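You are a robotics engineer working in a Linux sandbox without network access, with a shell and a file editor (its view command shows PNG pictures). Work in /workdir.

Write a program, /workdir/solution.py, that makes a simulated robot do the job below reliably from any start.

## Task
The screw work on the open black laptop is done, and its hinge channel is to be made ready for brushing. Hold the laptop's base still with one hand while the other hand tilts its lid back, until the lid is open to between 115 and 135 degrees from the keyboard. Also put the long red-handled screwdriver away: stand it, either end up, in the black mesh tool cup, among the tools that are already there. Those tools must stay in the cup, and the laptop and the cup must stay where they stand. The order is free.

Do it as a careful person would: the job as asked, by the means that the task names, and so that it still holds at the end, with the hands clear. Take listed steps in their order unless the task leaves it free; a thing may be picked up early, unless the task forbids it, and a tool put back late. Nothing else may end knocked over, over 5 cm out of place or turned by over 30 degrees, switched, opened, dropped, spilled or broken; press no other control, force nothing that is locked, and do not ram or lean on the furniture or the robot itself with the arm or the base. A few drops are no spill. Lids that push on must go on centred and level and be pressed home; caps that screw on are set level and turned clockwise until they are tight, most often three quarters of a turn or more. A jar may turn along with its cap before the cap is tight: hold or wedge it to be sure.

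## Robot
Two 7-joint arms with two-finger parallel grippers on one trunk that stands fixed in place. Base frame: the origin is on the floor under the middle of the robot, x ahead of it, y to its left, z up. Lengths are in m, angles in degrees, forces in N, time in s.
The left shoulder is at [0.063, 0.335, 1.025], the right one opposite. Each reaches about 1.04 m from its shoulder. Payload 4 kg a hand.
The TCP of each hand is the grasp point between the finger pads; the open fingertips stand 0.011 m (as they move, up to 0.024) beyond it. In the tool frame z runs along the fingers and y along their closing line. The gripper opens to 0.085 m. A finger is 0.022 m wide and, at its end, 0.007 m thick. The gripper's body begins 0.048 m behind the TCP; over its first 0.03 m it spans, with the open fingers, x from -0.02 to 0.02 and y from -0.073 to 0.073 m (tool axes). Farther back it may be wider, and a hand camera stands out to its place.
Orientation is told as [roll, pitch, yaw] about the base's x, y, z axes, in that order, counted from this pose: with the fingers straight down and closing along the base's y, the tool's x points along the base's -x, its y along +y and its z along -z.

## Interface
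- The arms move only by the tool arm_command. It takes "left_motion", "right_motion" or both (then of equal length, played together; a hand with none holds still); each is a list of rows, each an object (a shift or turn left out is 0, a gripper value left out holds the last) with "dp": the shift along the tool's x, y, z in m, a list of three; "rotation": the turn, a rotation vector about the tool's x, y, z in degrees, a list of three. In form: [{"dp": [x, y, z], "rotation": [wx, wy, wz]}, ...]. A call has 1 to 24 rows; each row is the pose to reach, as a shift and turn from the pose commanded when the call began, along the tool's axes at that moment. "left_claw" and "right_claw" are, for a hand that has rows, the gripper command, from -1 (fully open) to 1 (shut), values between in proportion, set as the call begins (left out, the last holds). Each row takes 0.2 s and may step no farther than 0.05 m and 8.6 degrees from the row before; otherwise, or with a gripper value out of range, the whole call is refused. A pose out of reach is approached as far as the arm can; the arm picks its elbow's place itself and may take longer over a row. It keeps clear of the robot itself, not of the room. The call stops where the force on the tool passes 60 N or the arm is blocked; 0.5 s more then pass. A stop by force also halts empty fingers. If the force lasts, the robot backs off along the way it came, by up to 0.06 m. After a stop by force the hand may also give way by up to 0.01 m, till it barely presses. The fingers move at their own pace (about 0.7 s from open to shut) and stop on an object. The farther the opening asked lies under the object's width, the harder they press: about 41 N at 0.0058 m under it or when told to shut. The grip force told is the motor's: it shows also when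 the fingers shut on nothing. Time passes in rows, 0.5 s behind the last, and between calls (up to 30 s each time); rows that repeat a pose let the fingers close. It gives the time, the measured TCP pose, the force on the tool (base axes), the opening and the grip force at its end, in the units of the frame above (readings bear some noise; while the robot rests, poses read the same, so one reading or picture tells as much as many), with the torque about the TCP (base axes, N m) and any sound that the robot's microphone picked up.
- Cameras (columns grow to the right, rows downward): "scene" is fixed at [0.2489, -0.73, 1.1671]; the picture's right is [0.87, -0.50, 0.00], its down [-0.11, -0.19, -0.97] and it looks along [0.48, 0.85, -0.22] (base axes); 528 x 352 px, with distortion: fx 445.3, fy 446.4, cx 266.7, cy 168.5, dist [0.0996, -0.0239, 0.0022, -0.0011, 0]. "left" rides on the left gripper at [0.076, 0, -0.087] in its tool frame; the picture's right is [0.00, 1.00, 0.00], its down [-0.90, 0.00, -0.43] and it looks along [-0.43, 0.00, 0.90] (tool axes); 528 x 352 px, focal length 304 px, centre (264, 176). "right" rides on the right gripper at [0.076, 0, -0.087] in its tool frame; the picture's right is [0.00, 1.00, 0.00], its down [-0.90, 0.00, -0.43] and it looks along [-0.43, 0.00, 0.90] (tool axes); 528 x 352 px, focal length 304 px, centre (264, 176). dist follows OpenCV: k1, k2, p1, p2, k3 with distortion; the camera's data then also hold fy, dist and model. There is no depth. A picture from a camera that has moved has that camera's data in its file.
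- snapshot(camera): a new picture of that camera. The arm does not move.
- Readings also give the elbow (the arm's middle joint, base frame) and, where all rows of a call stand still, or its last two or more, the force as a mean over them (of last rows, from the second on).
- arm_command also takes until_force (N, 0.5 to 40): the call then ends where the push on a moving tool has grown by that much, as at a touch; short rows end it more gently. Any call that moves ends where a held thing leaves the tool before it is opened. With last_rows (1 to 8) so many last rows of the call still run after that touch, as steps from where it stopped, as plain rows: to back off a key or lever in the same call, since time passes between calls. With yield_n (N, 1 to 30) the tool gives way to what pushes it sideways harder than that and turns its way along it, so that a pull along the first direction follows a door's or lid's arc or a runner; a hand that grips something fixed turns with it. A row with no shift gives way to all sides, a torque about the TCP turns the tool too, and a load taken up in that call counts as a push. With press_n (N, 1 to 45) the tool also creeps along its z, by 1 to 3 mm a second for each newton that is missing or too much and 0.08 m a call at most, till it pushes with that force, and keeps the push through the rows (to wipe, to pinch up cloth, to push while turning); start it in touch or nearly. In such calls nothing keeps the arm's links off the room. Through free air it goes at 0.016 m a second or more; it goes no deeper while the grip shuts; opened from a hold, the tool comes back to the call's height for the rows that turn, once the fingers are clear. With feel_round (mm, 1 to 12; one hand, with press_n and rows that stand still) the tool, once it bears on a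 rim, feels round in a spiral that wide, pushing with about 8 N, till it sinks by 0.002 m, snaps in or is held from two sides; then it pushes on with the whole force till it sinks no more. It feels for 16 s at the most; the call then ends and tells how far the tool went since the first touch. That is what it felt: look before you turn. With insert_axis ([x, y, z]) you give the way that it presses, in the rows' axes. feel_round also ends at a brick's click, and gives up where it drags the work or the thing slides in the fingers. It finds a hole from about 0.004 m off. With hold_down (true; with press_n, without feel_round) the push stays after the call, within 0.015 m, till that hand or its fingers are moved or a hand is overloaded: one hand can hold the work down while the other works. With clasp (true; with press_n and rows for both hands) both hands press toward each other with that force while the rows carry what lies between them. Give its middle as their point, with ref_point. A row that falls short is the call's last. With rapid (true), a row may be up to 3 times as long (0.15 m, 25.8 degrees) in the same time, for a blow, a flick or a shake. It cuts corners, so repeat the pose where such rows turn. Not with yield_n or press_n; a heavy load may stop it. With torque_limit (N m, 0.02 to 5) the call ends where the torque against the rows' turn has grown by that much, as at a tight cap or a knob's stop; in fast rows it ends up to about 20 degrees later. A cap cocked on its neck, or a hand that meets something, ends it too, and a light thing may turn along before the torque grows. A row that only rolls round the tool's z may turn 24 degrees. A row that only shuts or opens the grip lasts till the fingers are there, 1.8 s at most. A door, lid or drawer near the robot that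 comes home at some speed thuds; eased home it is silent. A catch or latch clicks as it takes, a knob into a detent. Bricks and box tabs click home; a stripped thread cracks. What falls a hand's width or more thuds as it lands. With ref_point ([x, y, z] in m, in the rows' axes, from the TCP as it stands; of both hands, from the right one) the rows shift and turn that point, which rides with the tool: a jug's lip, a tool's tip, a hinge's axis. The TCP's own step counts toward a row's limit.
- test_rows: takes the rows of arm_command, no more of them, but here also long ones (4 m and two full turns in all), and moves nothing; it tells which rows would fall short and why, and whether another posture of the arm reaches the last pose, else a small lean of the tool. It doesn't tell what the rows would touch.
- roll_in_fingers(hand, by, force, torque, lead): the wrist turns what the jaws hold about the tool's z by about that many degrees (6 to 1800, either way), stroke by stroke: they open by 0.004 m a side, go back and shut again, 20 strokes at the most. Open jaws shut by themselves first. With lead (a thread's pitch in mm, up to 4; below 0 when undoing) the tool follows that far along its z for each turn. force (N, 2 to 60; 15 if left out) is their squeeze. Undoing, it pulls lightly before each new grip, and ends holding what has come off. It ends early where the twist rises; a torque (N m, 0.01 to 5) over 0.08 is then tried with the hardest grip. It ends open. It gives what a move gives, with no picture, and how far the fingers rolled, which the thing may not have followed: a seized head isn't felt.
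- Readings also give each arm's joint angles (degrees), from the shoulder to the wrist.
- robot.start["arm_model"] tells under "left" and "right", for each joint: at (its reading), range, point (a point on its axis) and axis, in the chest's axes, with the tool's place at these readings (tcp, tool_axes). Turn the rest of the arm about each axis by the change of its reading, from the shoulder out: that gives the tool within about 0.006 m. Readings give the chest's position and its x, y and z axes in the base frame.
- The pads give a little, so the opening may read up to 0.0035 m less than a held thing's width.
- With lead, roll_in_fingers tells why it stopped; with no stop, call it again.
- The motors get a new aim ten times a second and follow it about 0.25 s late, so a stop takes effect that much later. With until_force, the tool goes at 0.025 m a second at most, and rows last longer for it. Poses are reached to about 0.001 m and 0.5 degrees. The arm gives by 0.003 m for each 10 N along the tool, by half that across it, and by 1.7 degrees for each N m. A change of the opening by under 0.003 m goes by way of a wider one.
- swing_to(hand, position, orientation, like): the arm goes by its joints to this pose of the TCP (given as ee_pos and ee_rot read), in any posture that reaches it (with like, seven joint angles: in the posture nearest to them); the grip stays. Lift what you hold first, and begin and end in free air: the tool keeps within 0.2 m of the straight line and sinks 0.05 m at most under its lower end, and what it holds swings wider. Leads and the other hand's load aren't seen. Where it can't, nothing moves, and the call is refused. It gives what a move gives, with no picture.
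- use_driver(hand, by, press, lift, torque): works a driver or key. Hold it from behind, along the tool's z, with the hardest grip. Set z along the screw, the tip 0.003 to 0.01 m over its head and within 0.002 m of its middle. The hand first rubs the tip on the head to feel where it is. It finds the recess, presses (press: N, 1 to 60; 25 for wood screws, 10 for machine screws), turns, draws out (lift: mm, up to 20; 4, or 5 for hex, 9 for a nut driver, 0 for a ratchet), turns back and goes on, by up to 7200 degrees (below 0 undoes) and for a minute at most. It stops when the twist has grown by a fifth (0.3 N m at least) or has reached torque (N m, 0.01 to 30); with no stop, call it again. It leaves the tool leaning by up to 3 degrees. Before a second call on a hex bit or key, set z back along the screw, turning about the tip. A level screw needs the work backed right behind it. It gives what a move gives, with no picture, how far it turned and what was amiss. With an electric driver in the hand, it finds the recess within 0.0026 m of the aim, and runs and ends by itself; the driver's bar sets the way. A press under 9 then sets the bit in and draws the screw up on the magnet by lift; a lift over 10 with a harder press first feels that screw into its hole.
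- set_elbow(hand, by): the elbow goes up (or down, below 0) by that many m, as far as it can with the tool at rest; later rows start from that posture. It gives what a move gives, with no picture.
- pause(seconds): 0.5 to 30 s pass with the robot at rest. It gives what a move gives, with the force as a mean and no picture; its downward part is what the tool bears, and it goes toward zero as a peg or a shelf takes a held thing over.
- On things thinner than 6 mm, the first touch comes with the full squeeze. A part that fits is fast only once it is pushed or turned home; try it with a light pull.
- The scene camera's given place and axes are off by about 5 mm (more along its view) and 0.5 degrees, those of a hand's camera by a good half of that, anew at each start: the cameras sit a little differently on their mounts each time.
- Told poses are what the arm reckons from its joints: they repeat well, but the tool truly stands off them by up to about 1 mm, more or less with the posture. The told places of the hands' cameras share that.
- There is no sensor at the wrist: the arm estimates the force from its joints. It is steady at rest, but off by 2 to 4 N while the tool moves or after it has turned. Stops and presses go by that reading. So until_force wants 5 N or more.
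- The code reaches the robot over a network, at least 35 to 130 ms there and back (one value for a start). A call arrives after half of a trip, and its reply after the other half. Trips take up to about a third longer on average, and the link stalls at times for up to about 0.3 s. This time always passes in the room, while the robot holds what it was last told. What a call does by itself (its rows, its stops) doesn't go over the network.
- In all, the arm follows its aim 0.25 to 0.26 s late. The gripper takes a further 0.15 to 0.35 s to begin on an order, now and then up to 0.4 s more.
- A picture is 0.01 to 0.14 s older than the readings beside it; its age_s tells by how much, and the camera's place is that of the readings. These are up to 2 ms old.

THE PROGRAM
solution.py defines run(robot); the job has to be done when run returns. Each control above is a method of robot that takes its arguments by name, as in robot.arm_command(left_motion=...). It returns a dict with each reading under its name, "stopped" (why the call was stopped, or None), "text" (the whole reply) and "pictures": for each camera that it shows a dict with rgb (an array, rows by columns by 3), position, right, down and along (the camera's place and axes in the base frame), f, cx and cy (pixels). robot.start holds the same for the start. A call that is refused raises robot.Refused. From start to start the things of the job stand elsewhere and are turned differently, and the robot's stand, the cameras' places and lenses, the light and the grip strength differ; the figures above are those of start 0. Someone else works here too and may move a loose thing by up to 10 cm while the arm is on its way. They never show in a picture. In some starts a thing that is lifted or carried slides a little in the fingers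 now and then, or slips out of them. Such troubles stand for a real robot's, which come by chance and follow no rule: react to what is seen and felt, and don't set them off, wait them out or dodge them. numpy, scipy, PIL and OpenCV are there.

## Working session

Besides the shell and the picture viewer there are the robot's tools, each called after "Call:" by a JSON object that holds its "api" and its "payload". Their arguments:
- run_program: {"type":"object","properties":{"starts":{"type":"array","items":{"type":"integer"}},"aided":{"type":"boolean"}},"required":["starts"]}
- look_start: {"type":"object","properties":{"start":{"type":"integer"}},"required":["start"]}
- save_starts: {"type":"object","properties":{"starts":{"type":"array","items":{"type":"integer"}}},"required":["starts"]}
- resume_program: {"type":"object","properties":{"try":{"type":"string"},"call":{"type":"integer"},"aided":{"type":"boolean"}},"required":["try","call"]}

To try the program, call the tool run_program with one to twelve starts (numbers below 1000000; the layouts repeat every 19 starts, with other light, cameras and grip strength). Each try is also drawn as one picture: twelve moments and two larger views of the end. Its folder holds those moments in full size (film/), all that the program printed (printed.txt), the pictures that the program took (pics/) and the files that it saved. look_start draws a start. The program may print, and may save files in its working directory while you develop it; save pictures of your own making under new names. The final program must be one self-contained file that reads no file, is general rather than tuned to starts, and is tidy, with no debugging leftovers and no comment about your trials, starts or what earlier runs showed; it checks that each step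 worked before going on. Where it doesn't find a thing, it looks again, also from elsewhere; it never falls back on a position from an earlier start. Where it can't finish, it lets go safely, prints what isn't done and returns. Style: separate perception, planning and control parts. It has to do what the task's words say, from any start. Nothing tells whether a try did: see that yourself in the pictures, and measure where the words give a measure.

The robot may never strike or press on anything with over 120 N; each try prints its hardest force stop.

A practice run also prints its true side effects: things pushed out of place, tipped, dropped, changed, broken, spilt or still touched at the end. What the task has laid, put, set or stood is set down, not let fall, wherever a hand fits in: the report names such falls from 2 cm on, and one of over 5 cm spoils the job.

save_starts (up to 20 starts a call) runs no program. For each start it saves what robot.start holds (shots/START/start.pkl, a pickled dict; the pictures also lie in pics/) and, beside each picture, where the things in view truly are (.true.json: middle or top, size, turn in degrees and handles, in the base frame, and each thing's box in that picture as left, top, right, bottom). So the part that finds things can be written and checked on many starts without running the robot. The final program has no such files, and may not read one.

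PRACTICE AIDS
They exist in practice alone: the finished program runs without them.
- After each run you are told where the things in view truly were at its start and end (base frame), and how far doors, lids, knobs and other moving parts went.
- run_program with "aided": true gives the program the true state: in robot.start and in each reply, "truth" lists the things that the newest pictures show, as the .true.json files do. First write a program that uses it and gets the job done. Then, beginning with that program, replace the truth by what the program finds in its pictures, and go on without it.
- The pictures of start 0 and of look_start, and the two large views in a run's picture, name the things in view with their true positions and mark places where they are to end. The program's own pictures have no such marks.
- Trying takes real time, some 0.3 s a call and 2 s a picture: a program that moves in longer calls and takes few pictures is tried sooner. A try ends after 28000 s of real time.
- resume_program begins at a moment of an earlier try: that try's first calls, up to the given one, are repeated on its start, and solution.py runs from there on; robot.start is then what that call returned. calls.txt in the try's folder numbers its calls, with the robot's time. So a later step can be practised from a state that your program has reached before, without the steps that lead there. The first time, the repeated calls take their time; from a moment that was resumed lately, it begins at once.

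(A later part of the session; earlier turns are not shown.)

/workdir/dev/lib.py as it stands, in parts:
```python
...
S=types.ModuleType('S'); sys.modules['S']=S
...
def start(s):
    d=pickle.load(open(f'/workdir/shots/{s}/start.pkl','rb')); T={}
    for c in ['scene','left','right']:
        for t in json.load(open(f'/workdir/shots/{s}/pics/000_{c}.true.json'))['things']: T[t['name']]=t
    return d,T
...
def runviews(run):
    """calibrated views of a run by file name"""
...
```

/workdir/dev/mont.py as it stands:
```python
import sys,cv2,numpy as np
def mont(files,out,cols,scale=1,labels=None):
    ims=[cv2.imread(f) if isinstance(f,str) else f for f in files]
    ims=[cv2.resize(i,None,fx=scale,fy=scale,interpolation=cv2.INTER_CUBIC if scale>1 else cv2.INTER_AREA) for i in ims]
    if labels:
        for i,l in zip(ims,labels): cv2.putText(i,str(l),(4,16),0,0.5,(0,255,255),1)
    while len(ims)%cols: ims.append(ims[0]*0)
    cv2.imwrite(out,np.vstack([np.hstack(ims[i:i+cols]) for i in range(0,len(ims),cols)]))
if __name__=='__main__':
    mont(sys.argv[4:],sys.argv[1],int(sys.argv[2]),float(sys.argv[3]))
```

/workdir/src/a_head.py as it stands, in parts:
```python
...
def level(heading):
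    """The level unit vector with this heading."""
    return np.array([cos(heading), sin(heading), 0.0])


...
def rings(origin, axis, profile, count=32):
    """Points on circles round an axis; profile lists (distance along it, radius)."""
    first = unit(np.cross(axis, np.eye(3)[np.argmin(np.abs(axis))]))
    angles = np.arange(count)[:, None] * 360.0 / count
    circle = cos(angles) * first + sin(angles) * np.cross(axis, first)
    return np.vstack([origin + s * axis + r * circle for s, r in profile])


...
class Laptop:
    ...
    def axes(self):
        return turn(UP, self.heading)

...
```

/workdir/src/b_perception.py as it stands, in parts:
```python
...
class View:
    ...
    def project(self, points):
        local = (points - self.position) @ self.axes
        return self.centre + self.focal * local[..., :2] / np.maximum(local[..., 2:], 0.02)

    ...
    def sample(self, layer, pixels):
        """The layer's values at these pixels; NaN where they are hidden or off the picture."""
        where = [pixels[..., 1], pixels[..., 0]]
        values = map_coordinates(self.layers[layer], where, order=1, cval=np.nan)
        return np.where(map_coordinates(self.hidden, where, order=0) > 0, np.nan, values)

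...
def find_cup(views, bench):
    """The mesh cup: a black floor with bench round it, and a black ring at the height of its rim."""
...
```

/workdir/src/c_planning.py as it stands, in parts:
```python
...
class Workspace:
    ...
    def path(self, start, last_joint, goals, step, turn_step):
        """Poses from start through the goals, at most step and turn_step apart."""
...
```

View /workdir/runs/010_start8/film.png

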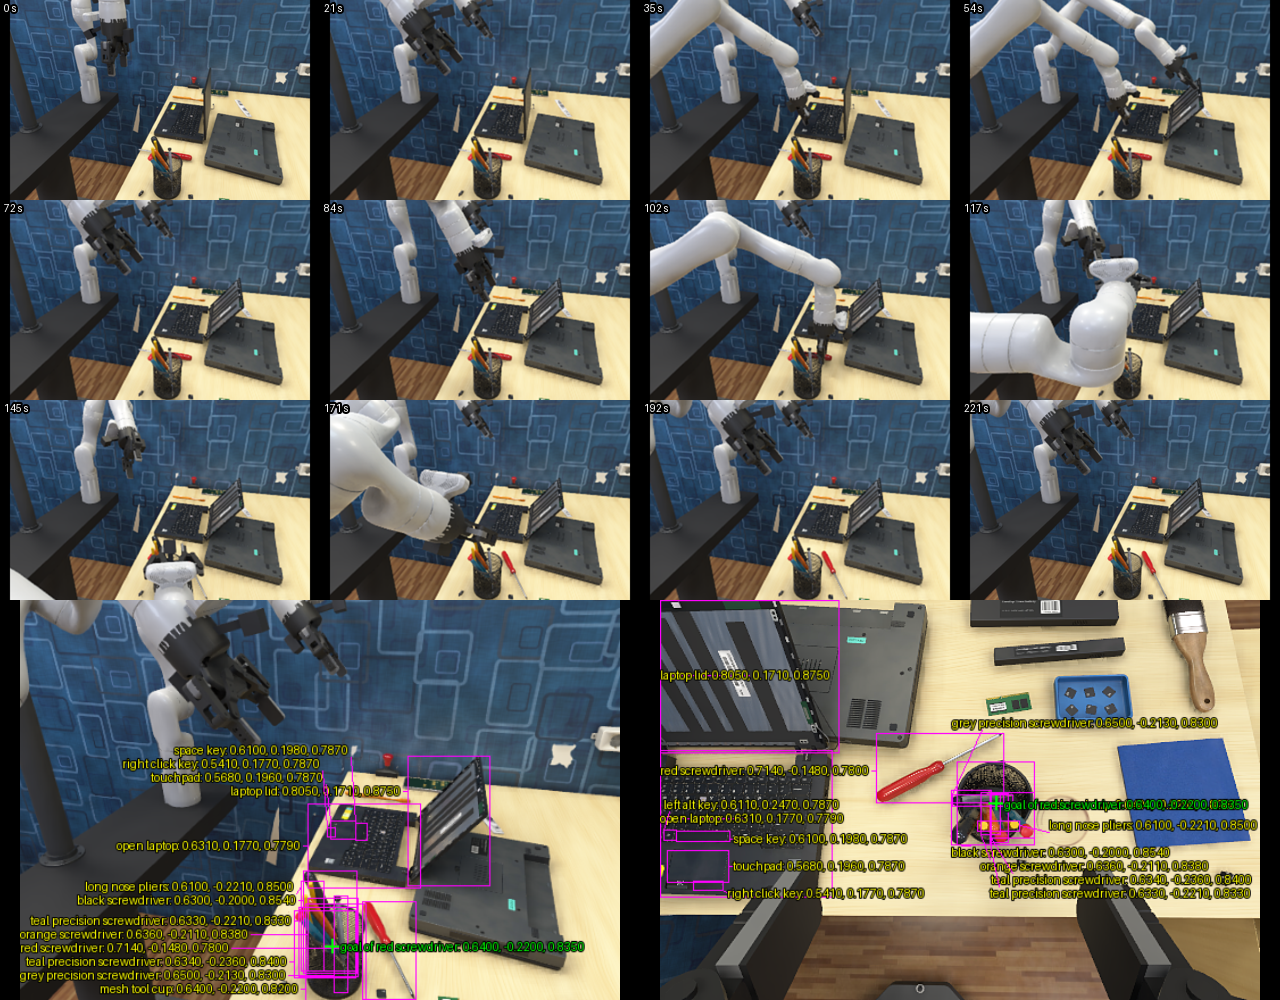

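```bash
cd /workdir/dev; python3 - <<'E'
import cv2,numpy as np
r='/workdir/runs/010_start8/'
fs=['pics/093_left.png','pics/099_left.png','film/08_145s.png','pics/114_right.png','pics/117_right.png','pics/129_right.png']
ims=[cv2.resize(cv2.imread(r+f),(528,352)) for f in fs]
cv2.imwrite('a.png',np.vstack([np.hstack(ims[:3]),np.hstack(ims[3:])]))
im=cv2.imread(r+'film/08_145s.png');print(im.shape)
E
sed -n 100,118p ../runs/010_start8/calls.txt | cut -c1-200; sed -n 60,100p ../runs/010_start10/log.txt | cut -c1-200
```

```text
(400, 640, 3)
100 162.0 s snapshot
101 162.8 s arm_command
102 163.8 s pause
103 163.9 s snapshot
104 166.3 s arm_command
105 167.3 s pause
106 167.4 s snapshot
107 170.7 s arm_command
108 172.2 s arm_command
109 173.0 s arm_command
110 175.7 s arm_command
111 176.5 s arm_command
112 177.5 s pause
113 177.5 s snapshot
114 178.3 s arm_command
115 179.3 s pause
116 179.4 s snapshot
117 181.8 s arm_command
118 182.9 s pause
92.9 r n0 ['seconds'] [0.665, 0.0151, 1.0586] [9.4, 25.3, -176.1] F[0.5, 0.9, 0.6] w0.0853 g0.0 q[45, 45, 15, 44, 11, 76, -35]  
look right [-0.00032659  0.00271055 -0.00219684  0.13653144]
95.6 r n6 ['right_claw'] [0.7091, -0.0298, 0.941] [-1.5, 9.9, -180.0] F[0.4, 0.2, 0.8] w0.0484 g0.1 q[28, 56, 6, 36, -3, 78, -24]  
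100.2 r n10 ['until_force'] [0.7094, -0.0288, 0.8412] [-0.1, 5.9, 179.6] F[0.2, 0.3, -0.2] w0.0484 g0.0 q[28, 64, 6, 37, -3, 74, -25]  
101.2 r n0 ['seconds'] [0.7095, -0.0288, 0.8415] [-0.1, 5.9, 179.6] F[0.1, 0.2, -0.5] w0.0484 g0.0 q[28, 64, 6, 37, -3, 74, -25]  
look right [-0.00032659  0.00271055 -0.00219684  0.13653144]
102.5 r n3 [] [0.7128, -0.0293, 0.8216] [-0.1, 5.9, 179.6] F[0.0, 0.0, -1.2] w0.0484 g0.1 q[27, 66, 6, 37, -3, 72, -25]  
107.0 r n18 ['until_force'] [0.7144, -0.0299, 0.7919] [0.3, 5.9, -179.8] F[0.6, -0.3, 2.2] w0.0484 g0.1 q[28, 68, 6, 38, -3, 69, -24] stopped in row 18 (right hand): the force on the tool changed by a
107.8 r n1 [] [0.7146, -0.0299, 0.7941] [0.4, 6.0, -179.8] F[0.6, 0.1, 0.0] w0.0484 g0.0 q[28, 67, 6, 38, -3, 69, -24]  
109.5 r n4 ['right_claw'] [0.7146, -0.0295, 0.7949] [0.3, 6.0, -179.8] F[1.0, 0.9, 2.1] w0.022 g20.4 q[28, 67, 6, 38, -3, 69, -24]  
111.1 r n5 [] [0.7093, -0.0301, 0.8393] [0.4, 6.0, -179.8] F[-0.6, -1.4, 0.2] w0.022 g20.4 q[28, 64, 6, 37, -3, 74, -24]  
116.7 r n24 [] [0.6761, -0.1484, 1.1263] [105.8, 83.0, 21.7] F[-2.4, 0.6, -0.3] w0.022 g20.6 q[-31, 81, -86, 49, -11, 78, 94]  
121.8 l n21 ['left_claw'] [0.5373, -0.0148, 1.1027] [-54.5, 12.6, 38.0] F[3.3, 0.8, -0.2] w0.0853 g0.0 q[17, 14, -3, 106, -70, 35, 168]  
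122.9 r n0 ['seconds'] [0.676, -0.1488, 1.1258] [105.5, 83.1, 21.4] F[-1.6, 0.5, -0.1] w0.022 g21.2 q[-31, 81, -86, 49, -11, 78, 94]  
look left [-0.00065085 -0.00250403  0.00115459 -0.08736486]
123.9 r n1 [] [0.677, -0.1474, 1.1232] [105.6, 83.1, 22.0] F[-1.9, 0.2, -0.1] w0.022 g20.9 q[-30, 82, -86, 48, -11, 79, 94]  
126.8 r n12 ['until_force'] [0.6834, -0.152, 1.0658] [106.0, 83.1, 21.9] F[0.2, 0.6, -0.4] w0.022 g20.3 q[-31, 86, -84, 48, -9, 79, 99]  
127.6 l n1 ['left_claw'] [0.5375, -0.0148, 1.1042] [-54.5, 12.6, 38.0] F[4.1, 0.0, -0.3] w0.0853 g0.1 q[17, 14, -3, 106, -70, 35, 168]  
128.7 r n0 ['seconds'] [0.6834, -0.1517, 1.0659] [105.6, 83.1, 21.5] F[0.0, 0.6, -0.9] w0.022 g21.2 q[-31, 86, -84, 48, -9, 79, 99]  
look left [-0.00065085 -0.00250403  0.00115459 -0.08736486]
130.0 r n2 [] [0.6837, -0.1512, 1.0603] [106.9, 82.7, 23.0] F[-0.5, -0.8, -1.4] w0.022 g20.6 q[-30, 87, -84, 48, -9, 79, 100]  
135.3 r n24 ['until_force'] [0.6903, -0.1546, 1.0128] [107.2, 82.7, 23.4] F[0.5, 1.1, -0.1] w0.022 g20.6 q[-29, 91, -82, 45, -8, 81, 103]  
140.8 r n24 ['until_force'] [0.6957, -0.1577, 0.9657] [107.5, 83.1, 23.6] F[-0.2, -0.2, 0.5] w0.022 g20.5 q[-28, 94, -81, 41, -7, 84, 106]  
143.9 r n13 ['until_force'] [0.6983, -0.1585, 0.9481] [108.5, 83.0, 24.7] F[-0.2, 1.2, 0.0] w0.0224 g21.0 q[-27, 96, -80, 39, -7, 85, 107] stopped in row 13 (right hand): the force on the tool changed
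145.7 r n4 ['right_claw'] [0.6984, -0.1585, 0.9482] [104.4, 83.1, 20.6] F[0.1, 0.6, -0.9] w0.03 g0.1 q[-27, 96, -80, 39, -7, 85, 107]  
147.2 r n3 ['right_claw'] [0.6983, -0.1585, 0.9482] [104.4, 83.1, 20.6] F[-0.1, 1.0, -1.2] w0.042 g0.0 q[-27, 96, -80, 39, -7, 85, 107]  
149.4 r n8 [] [0.7057, -0.2276, 0.9456] [104.5, 83.2, 20.7] F[0.7, 1.0, 0.2] w0.042 g0.0 q[-27, 96, -80, 25, -7, 98, 107]  
150.8 r n4 [] [0.7058, -0.2286, 1.0391] [103.6, 83.2, 19.8] F[0.0, -0.1, 0.2] w0.042 g0.0 q[-28, 89, -81, 29, -10, 96, 100]  
155.6 l n21 ['left_claw'] [0.5392, 0.2329, 1.1571] [17.5, 39.4, -168.7] F[2.6, -1.4, -2.1] w0.0853 g0.0 q[48, -6, 36, 106, 1, 37, -17]  
157.9 r n5 ['right_claw'] [0.6789, -0.3265, 1.0505] [20.9, 56.0, -62.9] F[1.4, 0.0, 0.0] w0.0853 g0.1 q[-35, 71, -70, 31, 4, 100, 102]  
159.0 r n0 ['seconds'] [0.6789, -0.3265, 1.0506] [21.0, 56.0, -62.9] F[1.2, -0.1, -0.1] w0.0853 g0.1 q[-35, 71, -70, 31, 4, 100, 102]  
look right [-0.00032659  0.00271055 -0.00219684  0.13653144]
161.1 r n6 ['right_claw'] [0.608, -0.3102, 1.0501] [0.4, 59.8, -119.8] F[2.1, 0.2, -0.1] w0.0853 g0.1 q[-66, 54, -75, 94, -7, 41, 77]  
162.1 r n0 ['seconds'] [0.6081, -0.3099, 1.05] [0.3, 59.9, -119.7] F[1.9, 0.4, -0.1] w0.0853 g0.1 q[-66, 54, -75, 94, -7, 41, 77]  
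look right [-0.00032659  0.00271055 -0.00219684  0.13653144]
163.5 l n1 ['left_claw'] [0.5392, 0.2327, 1.157] [17.6, 39.3, -168.7] F[1.5, -0.7, -1.6] w0.0853 g0.0 q[48, -6, 36, 106, 1, 37, -17]  
167.4 r n10 ['right_claw'] [0.5361, -0.1947, 1.1539] [-4.6, 38.9, 177.1] F[2.0, 0.2, -1.0] w0.0853 g0.1 q[-39, 2, -63, 99, 19, 44, -34]  
```

View /workdir/dev/a.png

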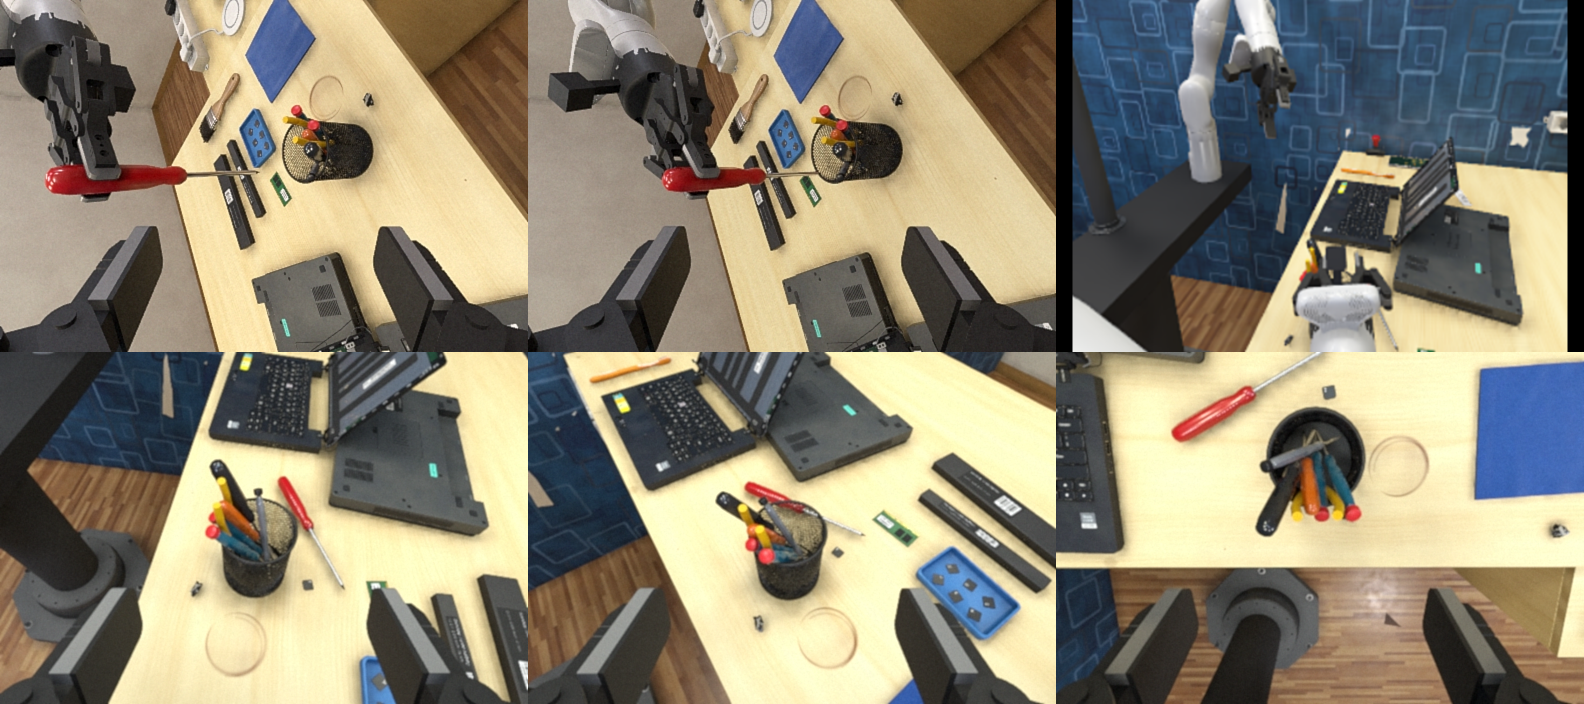

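```bash
cd /workdir; cp -r src dev/src_tipdown; cd dev; cat lib.py; python3 - <<'E'
from lib import *
import scipy; print(scipy.__version__)
s=start(0); m=s['arm_model']['right']; print(m['range'])
ims=[]
for f in ['010_start8/pics/061_right','010_start10/pics/061_right','010_start8/pics/129_right']:
    import glob
    if not os.path.exists('/workdir/runs/'+f+'.png'): print(sorted(os.listdir('/workdir/runs/'+f.rsplit('/',1)[0]))); continue
    im=cv2.imread('/workdir/runs/'+f+'.png')[40:200,184:344]
    ims.append(cv2.resize(im,None,fx=3.3,fy=3.3,interpolation=cv2.INTER_CUBIC))
cv2.imwrite('a.png',np.hstack(ims))
E
```

```text
import sys,pickle,json,numpy as np,cv2,types,os,glob,time
sys.path.insert(0,'/workdir/dev')
from mont import mont
S=types.ModuleType('S'); sys.modules['S']=S
exec(compile(''.join(open(f).read() for f in sorted(glob.glob('/workdir/src/*.py'))),'solution','exec'),S.__dict__)
from scipy.spatial.transform import Rotation as Rot
np.set_printoptions(precision=4,suppress=True,linewidth=160)
def tool_of(pic):
    C=np.array([[0,1,0],[-0.9031,0,-0.4295],[-0.4295,0,0.9031]]).T
    R=Rot.from_matrix(np.c_[pic['right'],pic['down'],pic['along']]@C.T).as_matrix()
    return S.Pose(np.array(pic['position'])-R@np.array([0.076,0,-0.087]),R)
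def loadpic(f):
    p=json.load(open(f[:-4]+'.json')); p['rgb']=cv2.imread(f)[...,::-1].copy(); return p
def start(s):
    d=pickle.load(open(f'/workdir/shots/{s}/start.pkl','rb')); T={}
    for c in ['scene','left','right']:
        for t in json.load(open(f'/workdir/shots/{s}/pics/000_{c}.true.json'))['things']: T[t['name']]=t
    return d,T
def draw(view,partsets,scale=2):
    im=cv2.resize(np.clip(view.rgb*220,0,255).astype(np.uint8)[...,::-1],None,fx=scale,fy=scale,interpolation=cv2.INTER_CUBIC)
    for parts in partsets:
        for p in S.Outline(view,parts).points:
            q=((p+.5)*scale).astype(int)
            if 0<=q[0]<im.shape[1] and 0<=q[1]<im.shape[0]: im[q[1],q[0]]=(0,255,0); im[q[1],min(q[0]+1,im.shape[1]-1)]=(0,255,0)
    return im
import io,contextlib
def quiet(f,*a):
    with contextlib.redirect_stdout(io.StringIO()): return f(*a)
def runviews(run):
    """calibrated views of a run by file name"""
    V={}
    for side in ('left','right'):
        fs=sorted(glob.glob(f'/workdir/runs/{run}/pics/*_{side}.png')); P=[loadpic(f) for f in fs]
        e=quiet(S.measure_mount,S.View(P[1]))
        for f,p in zip(fs,P): V[os.path.basename(f)[:-4]]=S.View(p,e if e is not None else np.zeros(4))
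    return dict(sorted(V.items()))
1.16.1Traceback (most recent call last):
  File "<stdin>", line 3, in <module>
TypeError: tuple indices must be integers or slices, not str
```

View /workdir/dev/a.png

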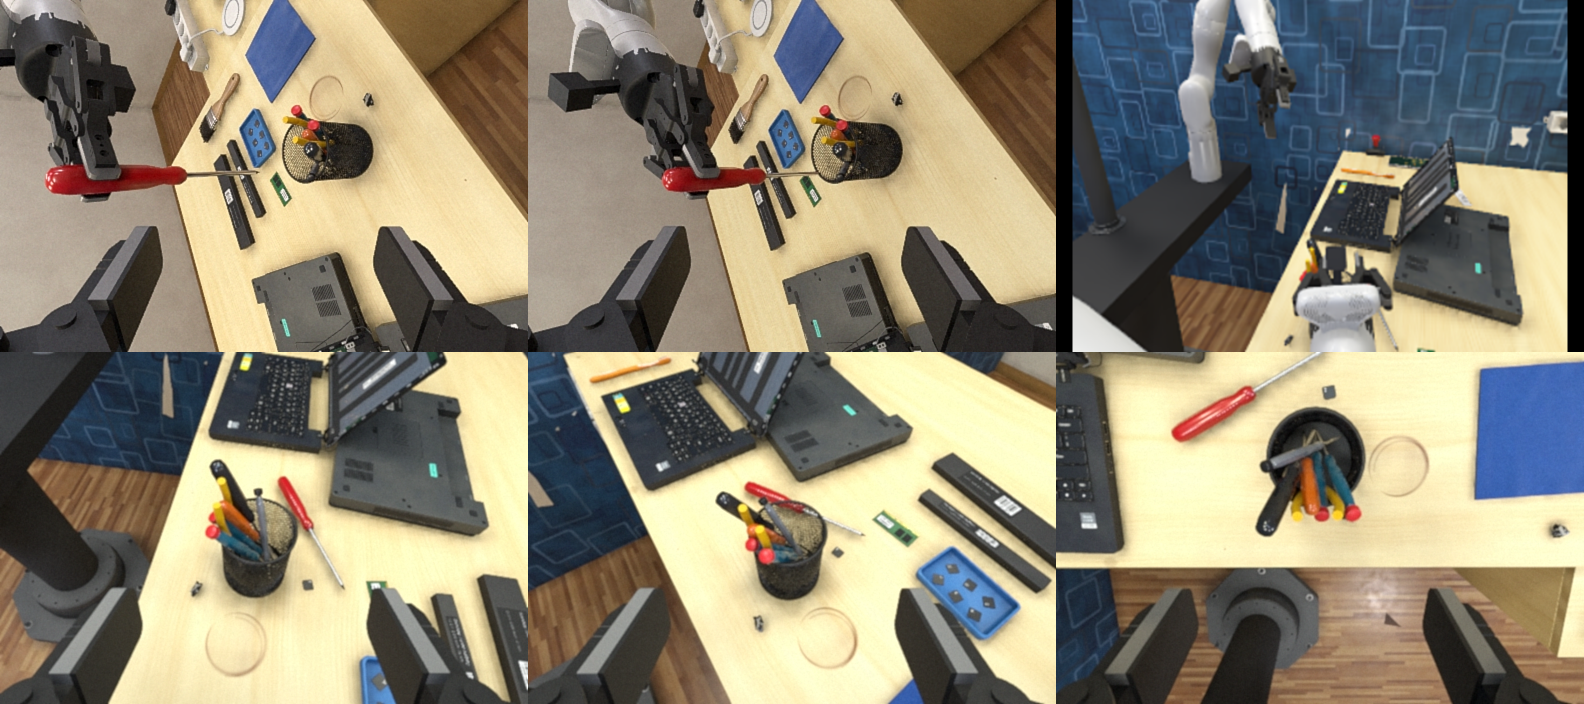

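```bash
cd /workdir/dev; python3 - <<'E'
from lib import *
s=start(0)[0]; m=s['arm_model']['right']; print(m['range'])
ims=[]
for run in ['010_start8','010_start10','009_start12']:
    V=runviews(run)
    for k,v in V.items():
        if 'right' in k and v.axes[2,2]<-0.96 and v.axes[0,2]<-0.15:
            print(run,k,v.position)
            cup=S.find_cup([v],0.77); print(cup)
            c=v.project(cup.foot+0.05*S.UP).astype(int)
            im=cv2.imread(f'/workdir/runs/{run}/pics/{k}.png')[c[1]-65:c[1]+95,c[0]-80:c[0]+80]
            im=(255*(im/255.)**.7).astype(np.uint8)
            im=cv2.resize(im,None,fx=3.3,fy=3.3,interpolation=cv2.INTER_CUBIC)
            for r,o in [(0.040,0*S.UP),(0.0105,0.028*S.level(35))]:
              for p in v.project(S.rings(cup.foot+o+0.004*S.UP,S.UP,[(0,r)])):
                q=((p-(c[0]-80,c[1]-65)+.5)*3.3).astype(int); cv2.circle(im,tuple(map(int,q)),1,(0,255,0),-1)
            ims.append(im); break
cv2.imwrite('a.png',np.hstack(ims))
E
```

```text
[[-175.0, 175.0], [-126.0, 126.0], [-175.0, 175.0], [2.0, 145.0], [-175.0, 175.0], [-117.0, 117.0], [-175.0, 175.0]]
010_start8 061_right [ 0.6417 -0.2221  1.1497]
Cup(foot=array([ 0.6411, -0.2194,  0.77  ]), crowd=None)
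010_start10 061_right [ 0.6879 -0.1719  1.1613]
Cup(foot=array([ 0.6893, -0.1697,  0.77  ]), crowd=None)
```

View /workdir/dev/a.png

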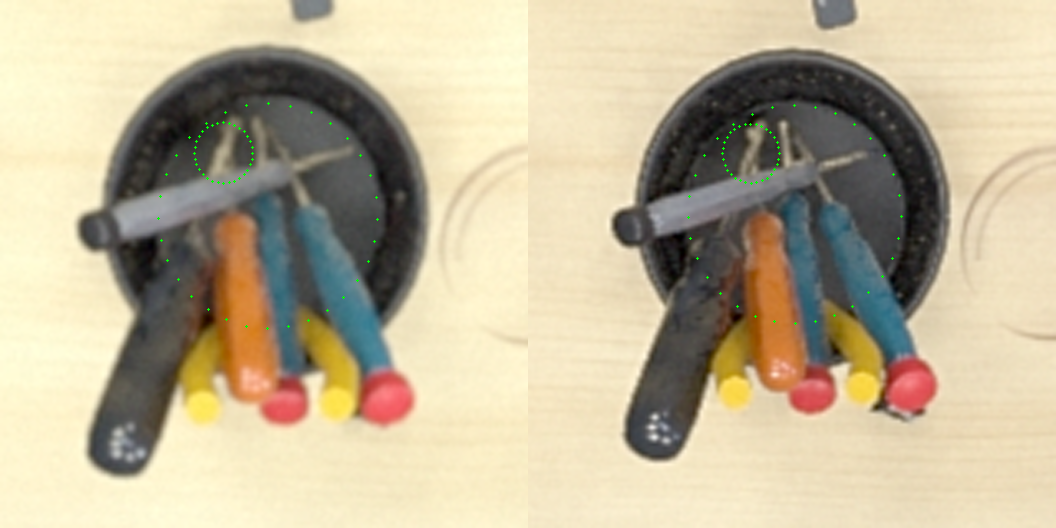

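```bash
cd /workdir/dev; grep -h "w0.00" ../runs/010_start8/log.txt | head -3 | cut -c1-200; python3 - <<'E'
from lib import *
ims=[]
import glob
for run in ['010_start8','010_start10']:
    V=runviews(run); v=V['061_right']
    cup=S.find_cup([v],0.77)
    span=np.arange(-0.045,0.0451,0.001)
    xs,ys=np.meshgrid(span[::-1],span[::-1],indexing='ij')
    P=cup.foot+np.stack([xs,ys,0*xs+0.004],-1)
    v.layers['bright']=v.rgb.max(-1)
    b=v.sample('bright',v.project(P)); c=v.sample('colour',v.project(P))
    inside=np.hypot(xs,ys)<0.039
    print(np.percentile(b[inside],[10,25,50,75,90]),np.percentile(c[inside],[10,25,50,75,90]))
    ims.append(np.hstack([b*400,c*800]))
im=np.clip(np.hstack(ims),0,255).astype(np.uint8)
cv2.imwrite('a.png',cv2.resize(im,None,fx=4,fy=4,interpolation=cv2.INTER_NEAREST))
E
```

```text
[0.164  0.209  0.2873 0.3999 0.5387] [0.007  0.0136 0.0497 0.1474 0.3669]
[0.1535 0.1887 0.2626 0.3764 0.5065] [0.0061 0.0114 0.0407 0.1462 0.3404]
```

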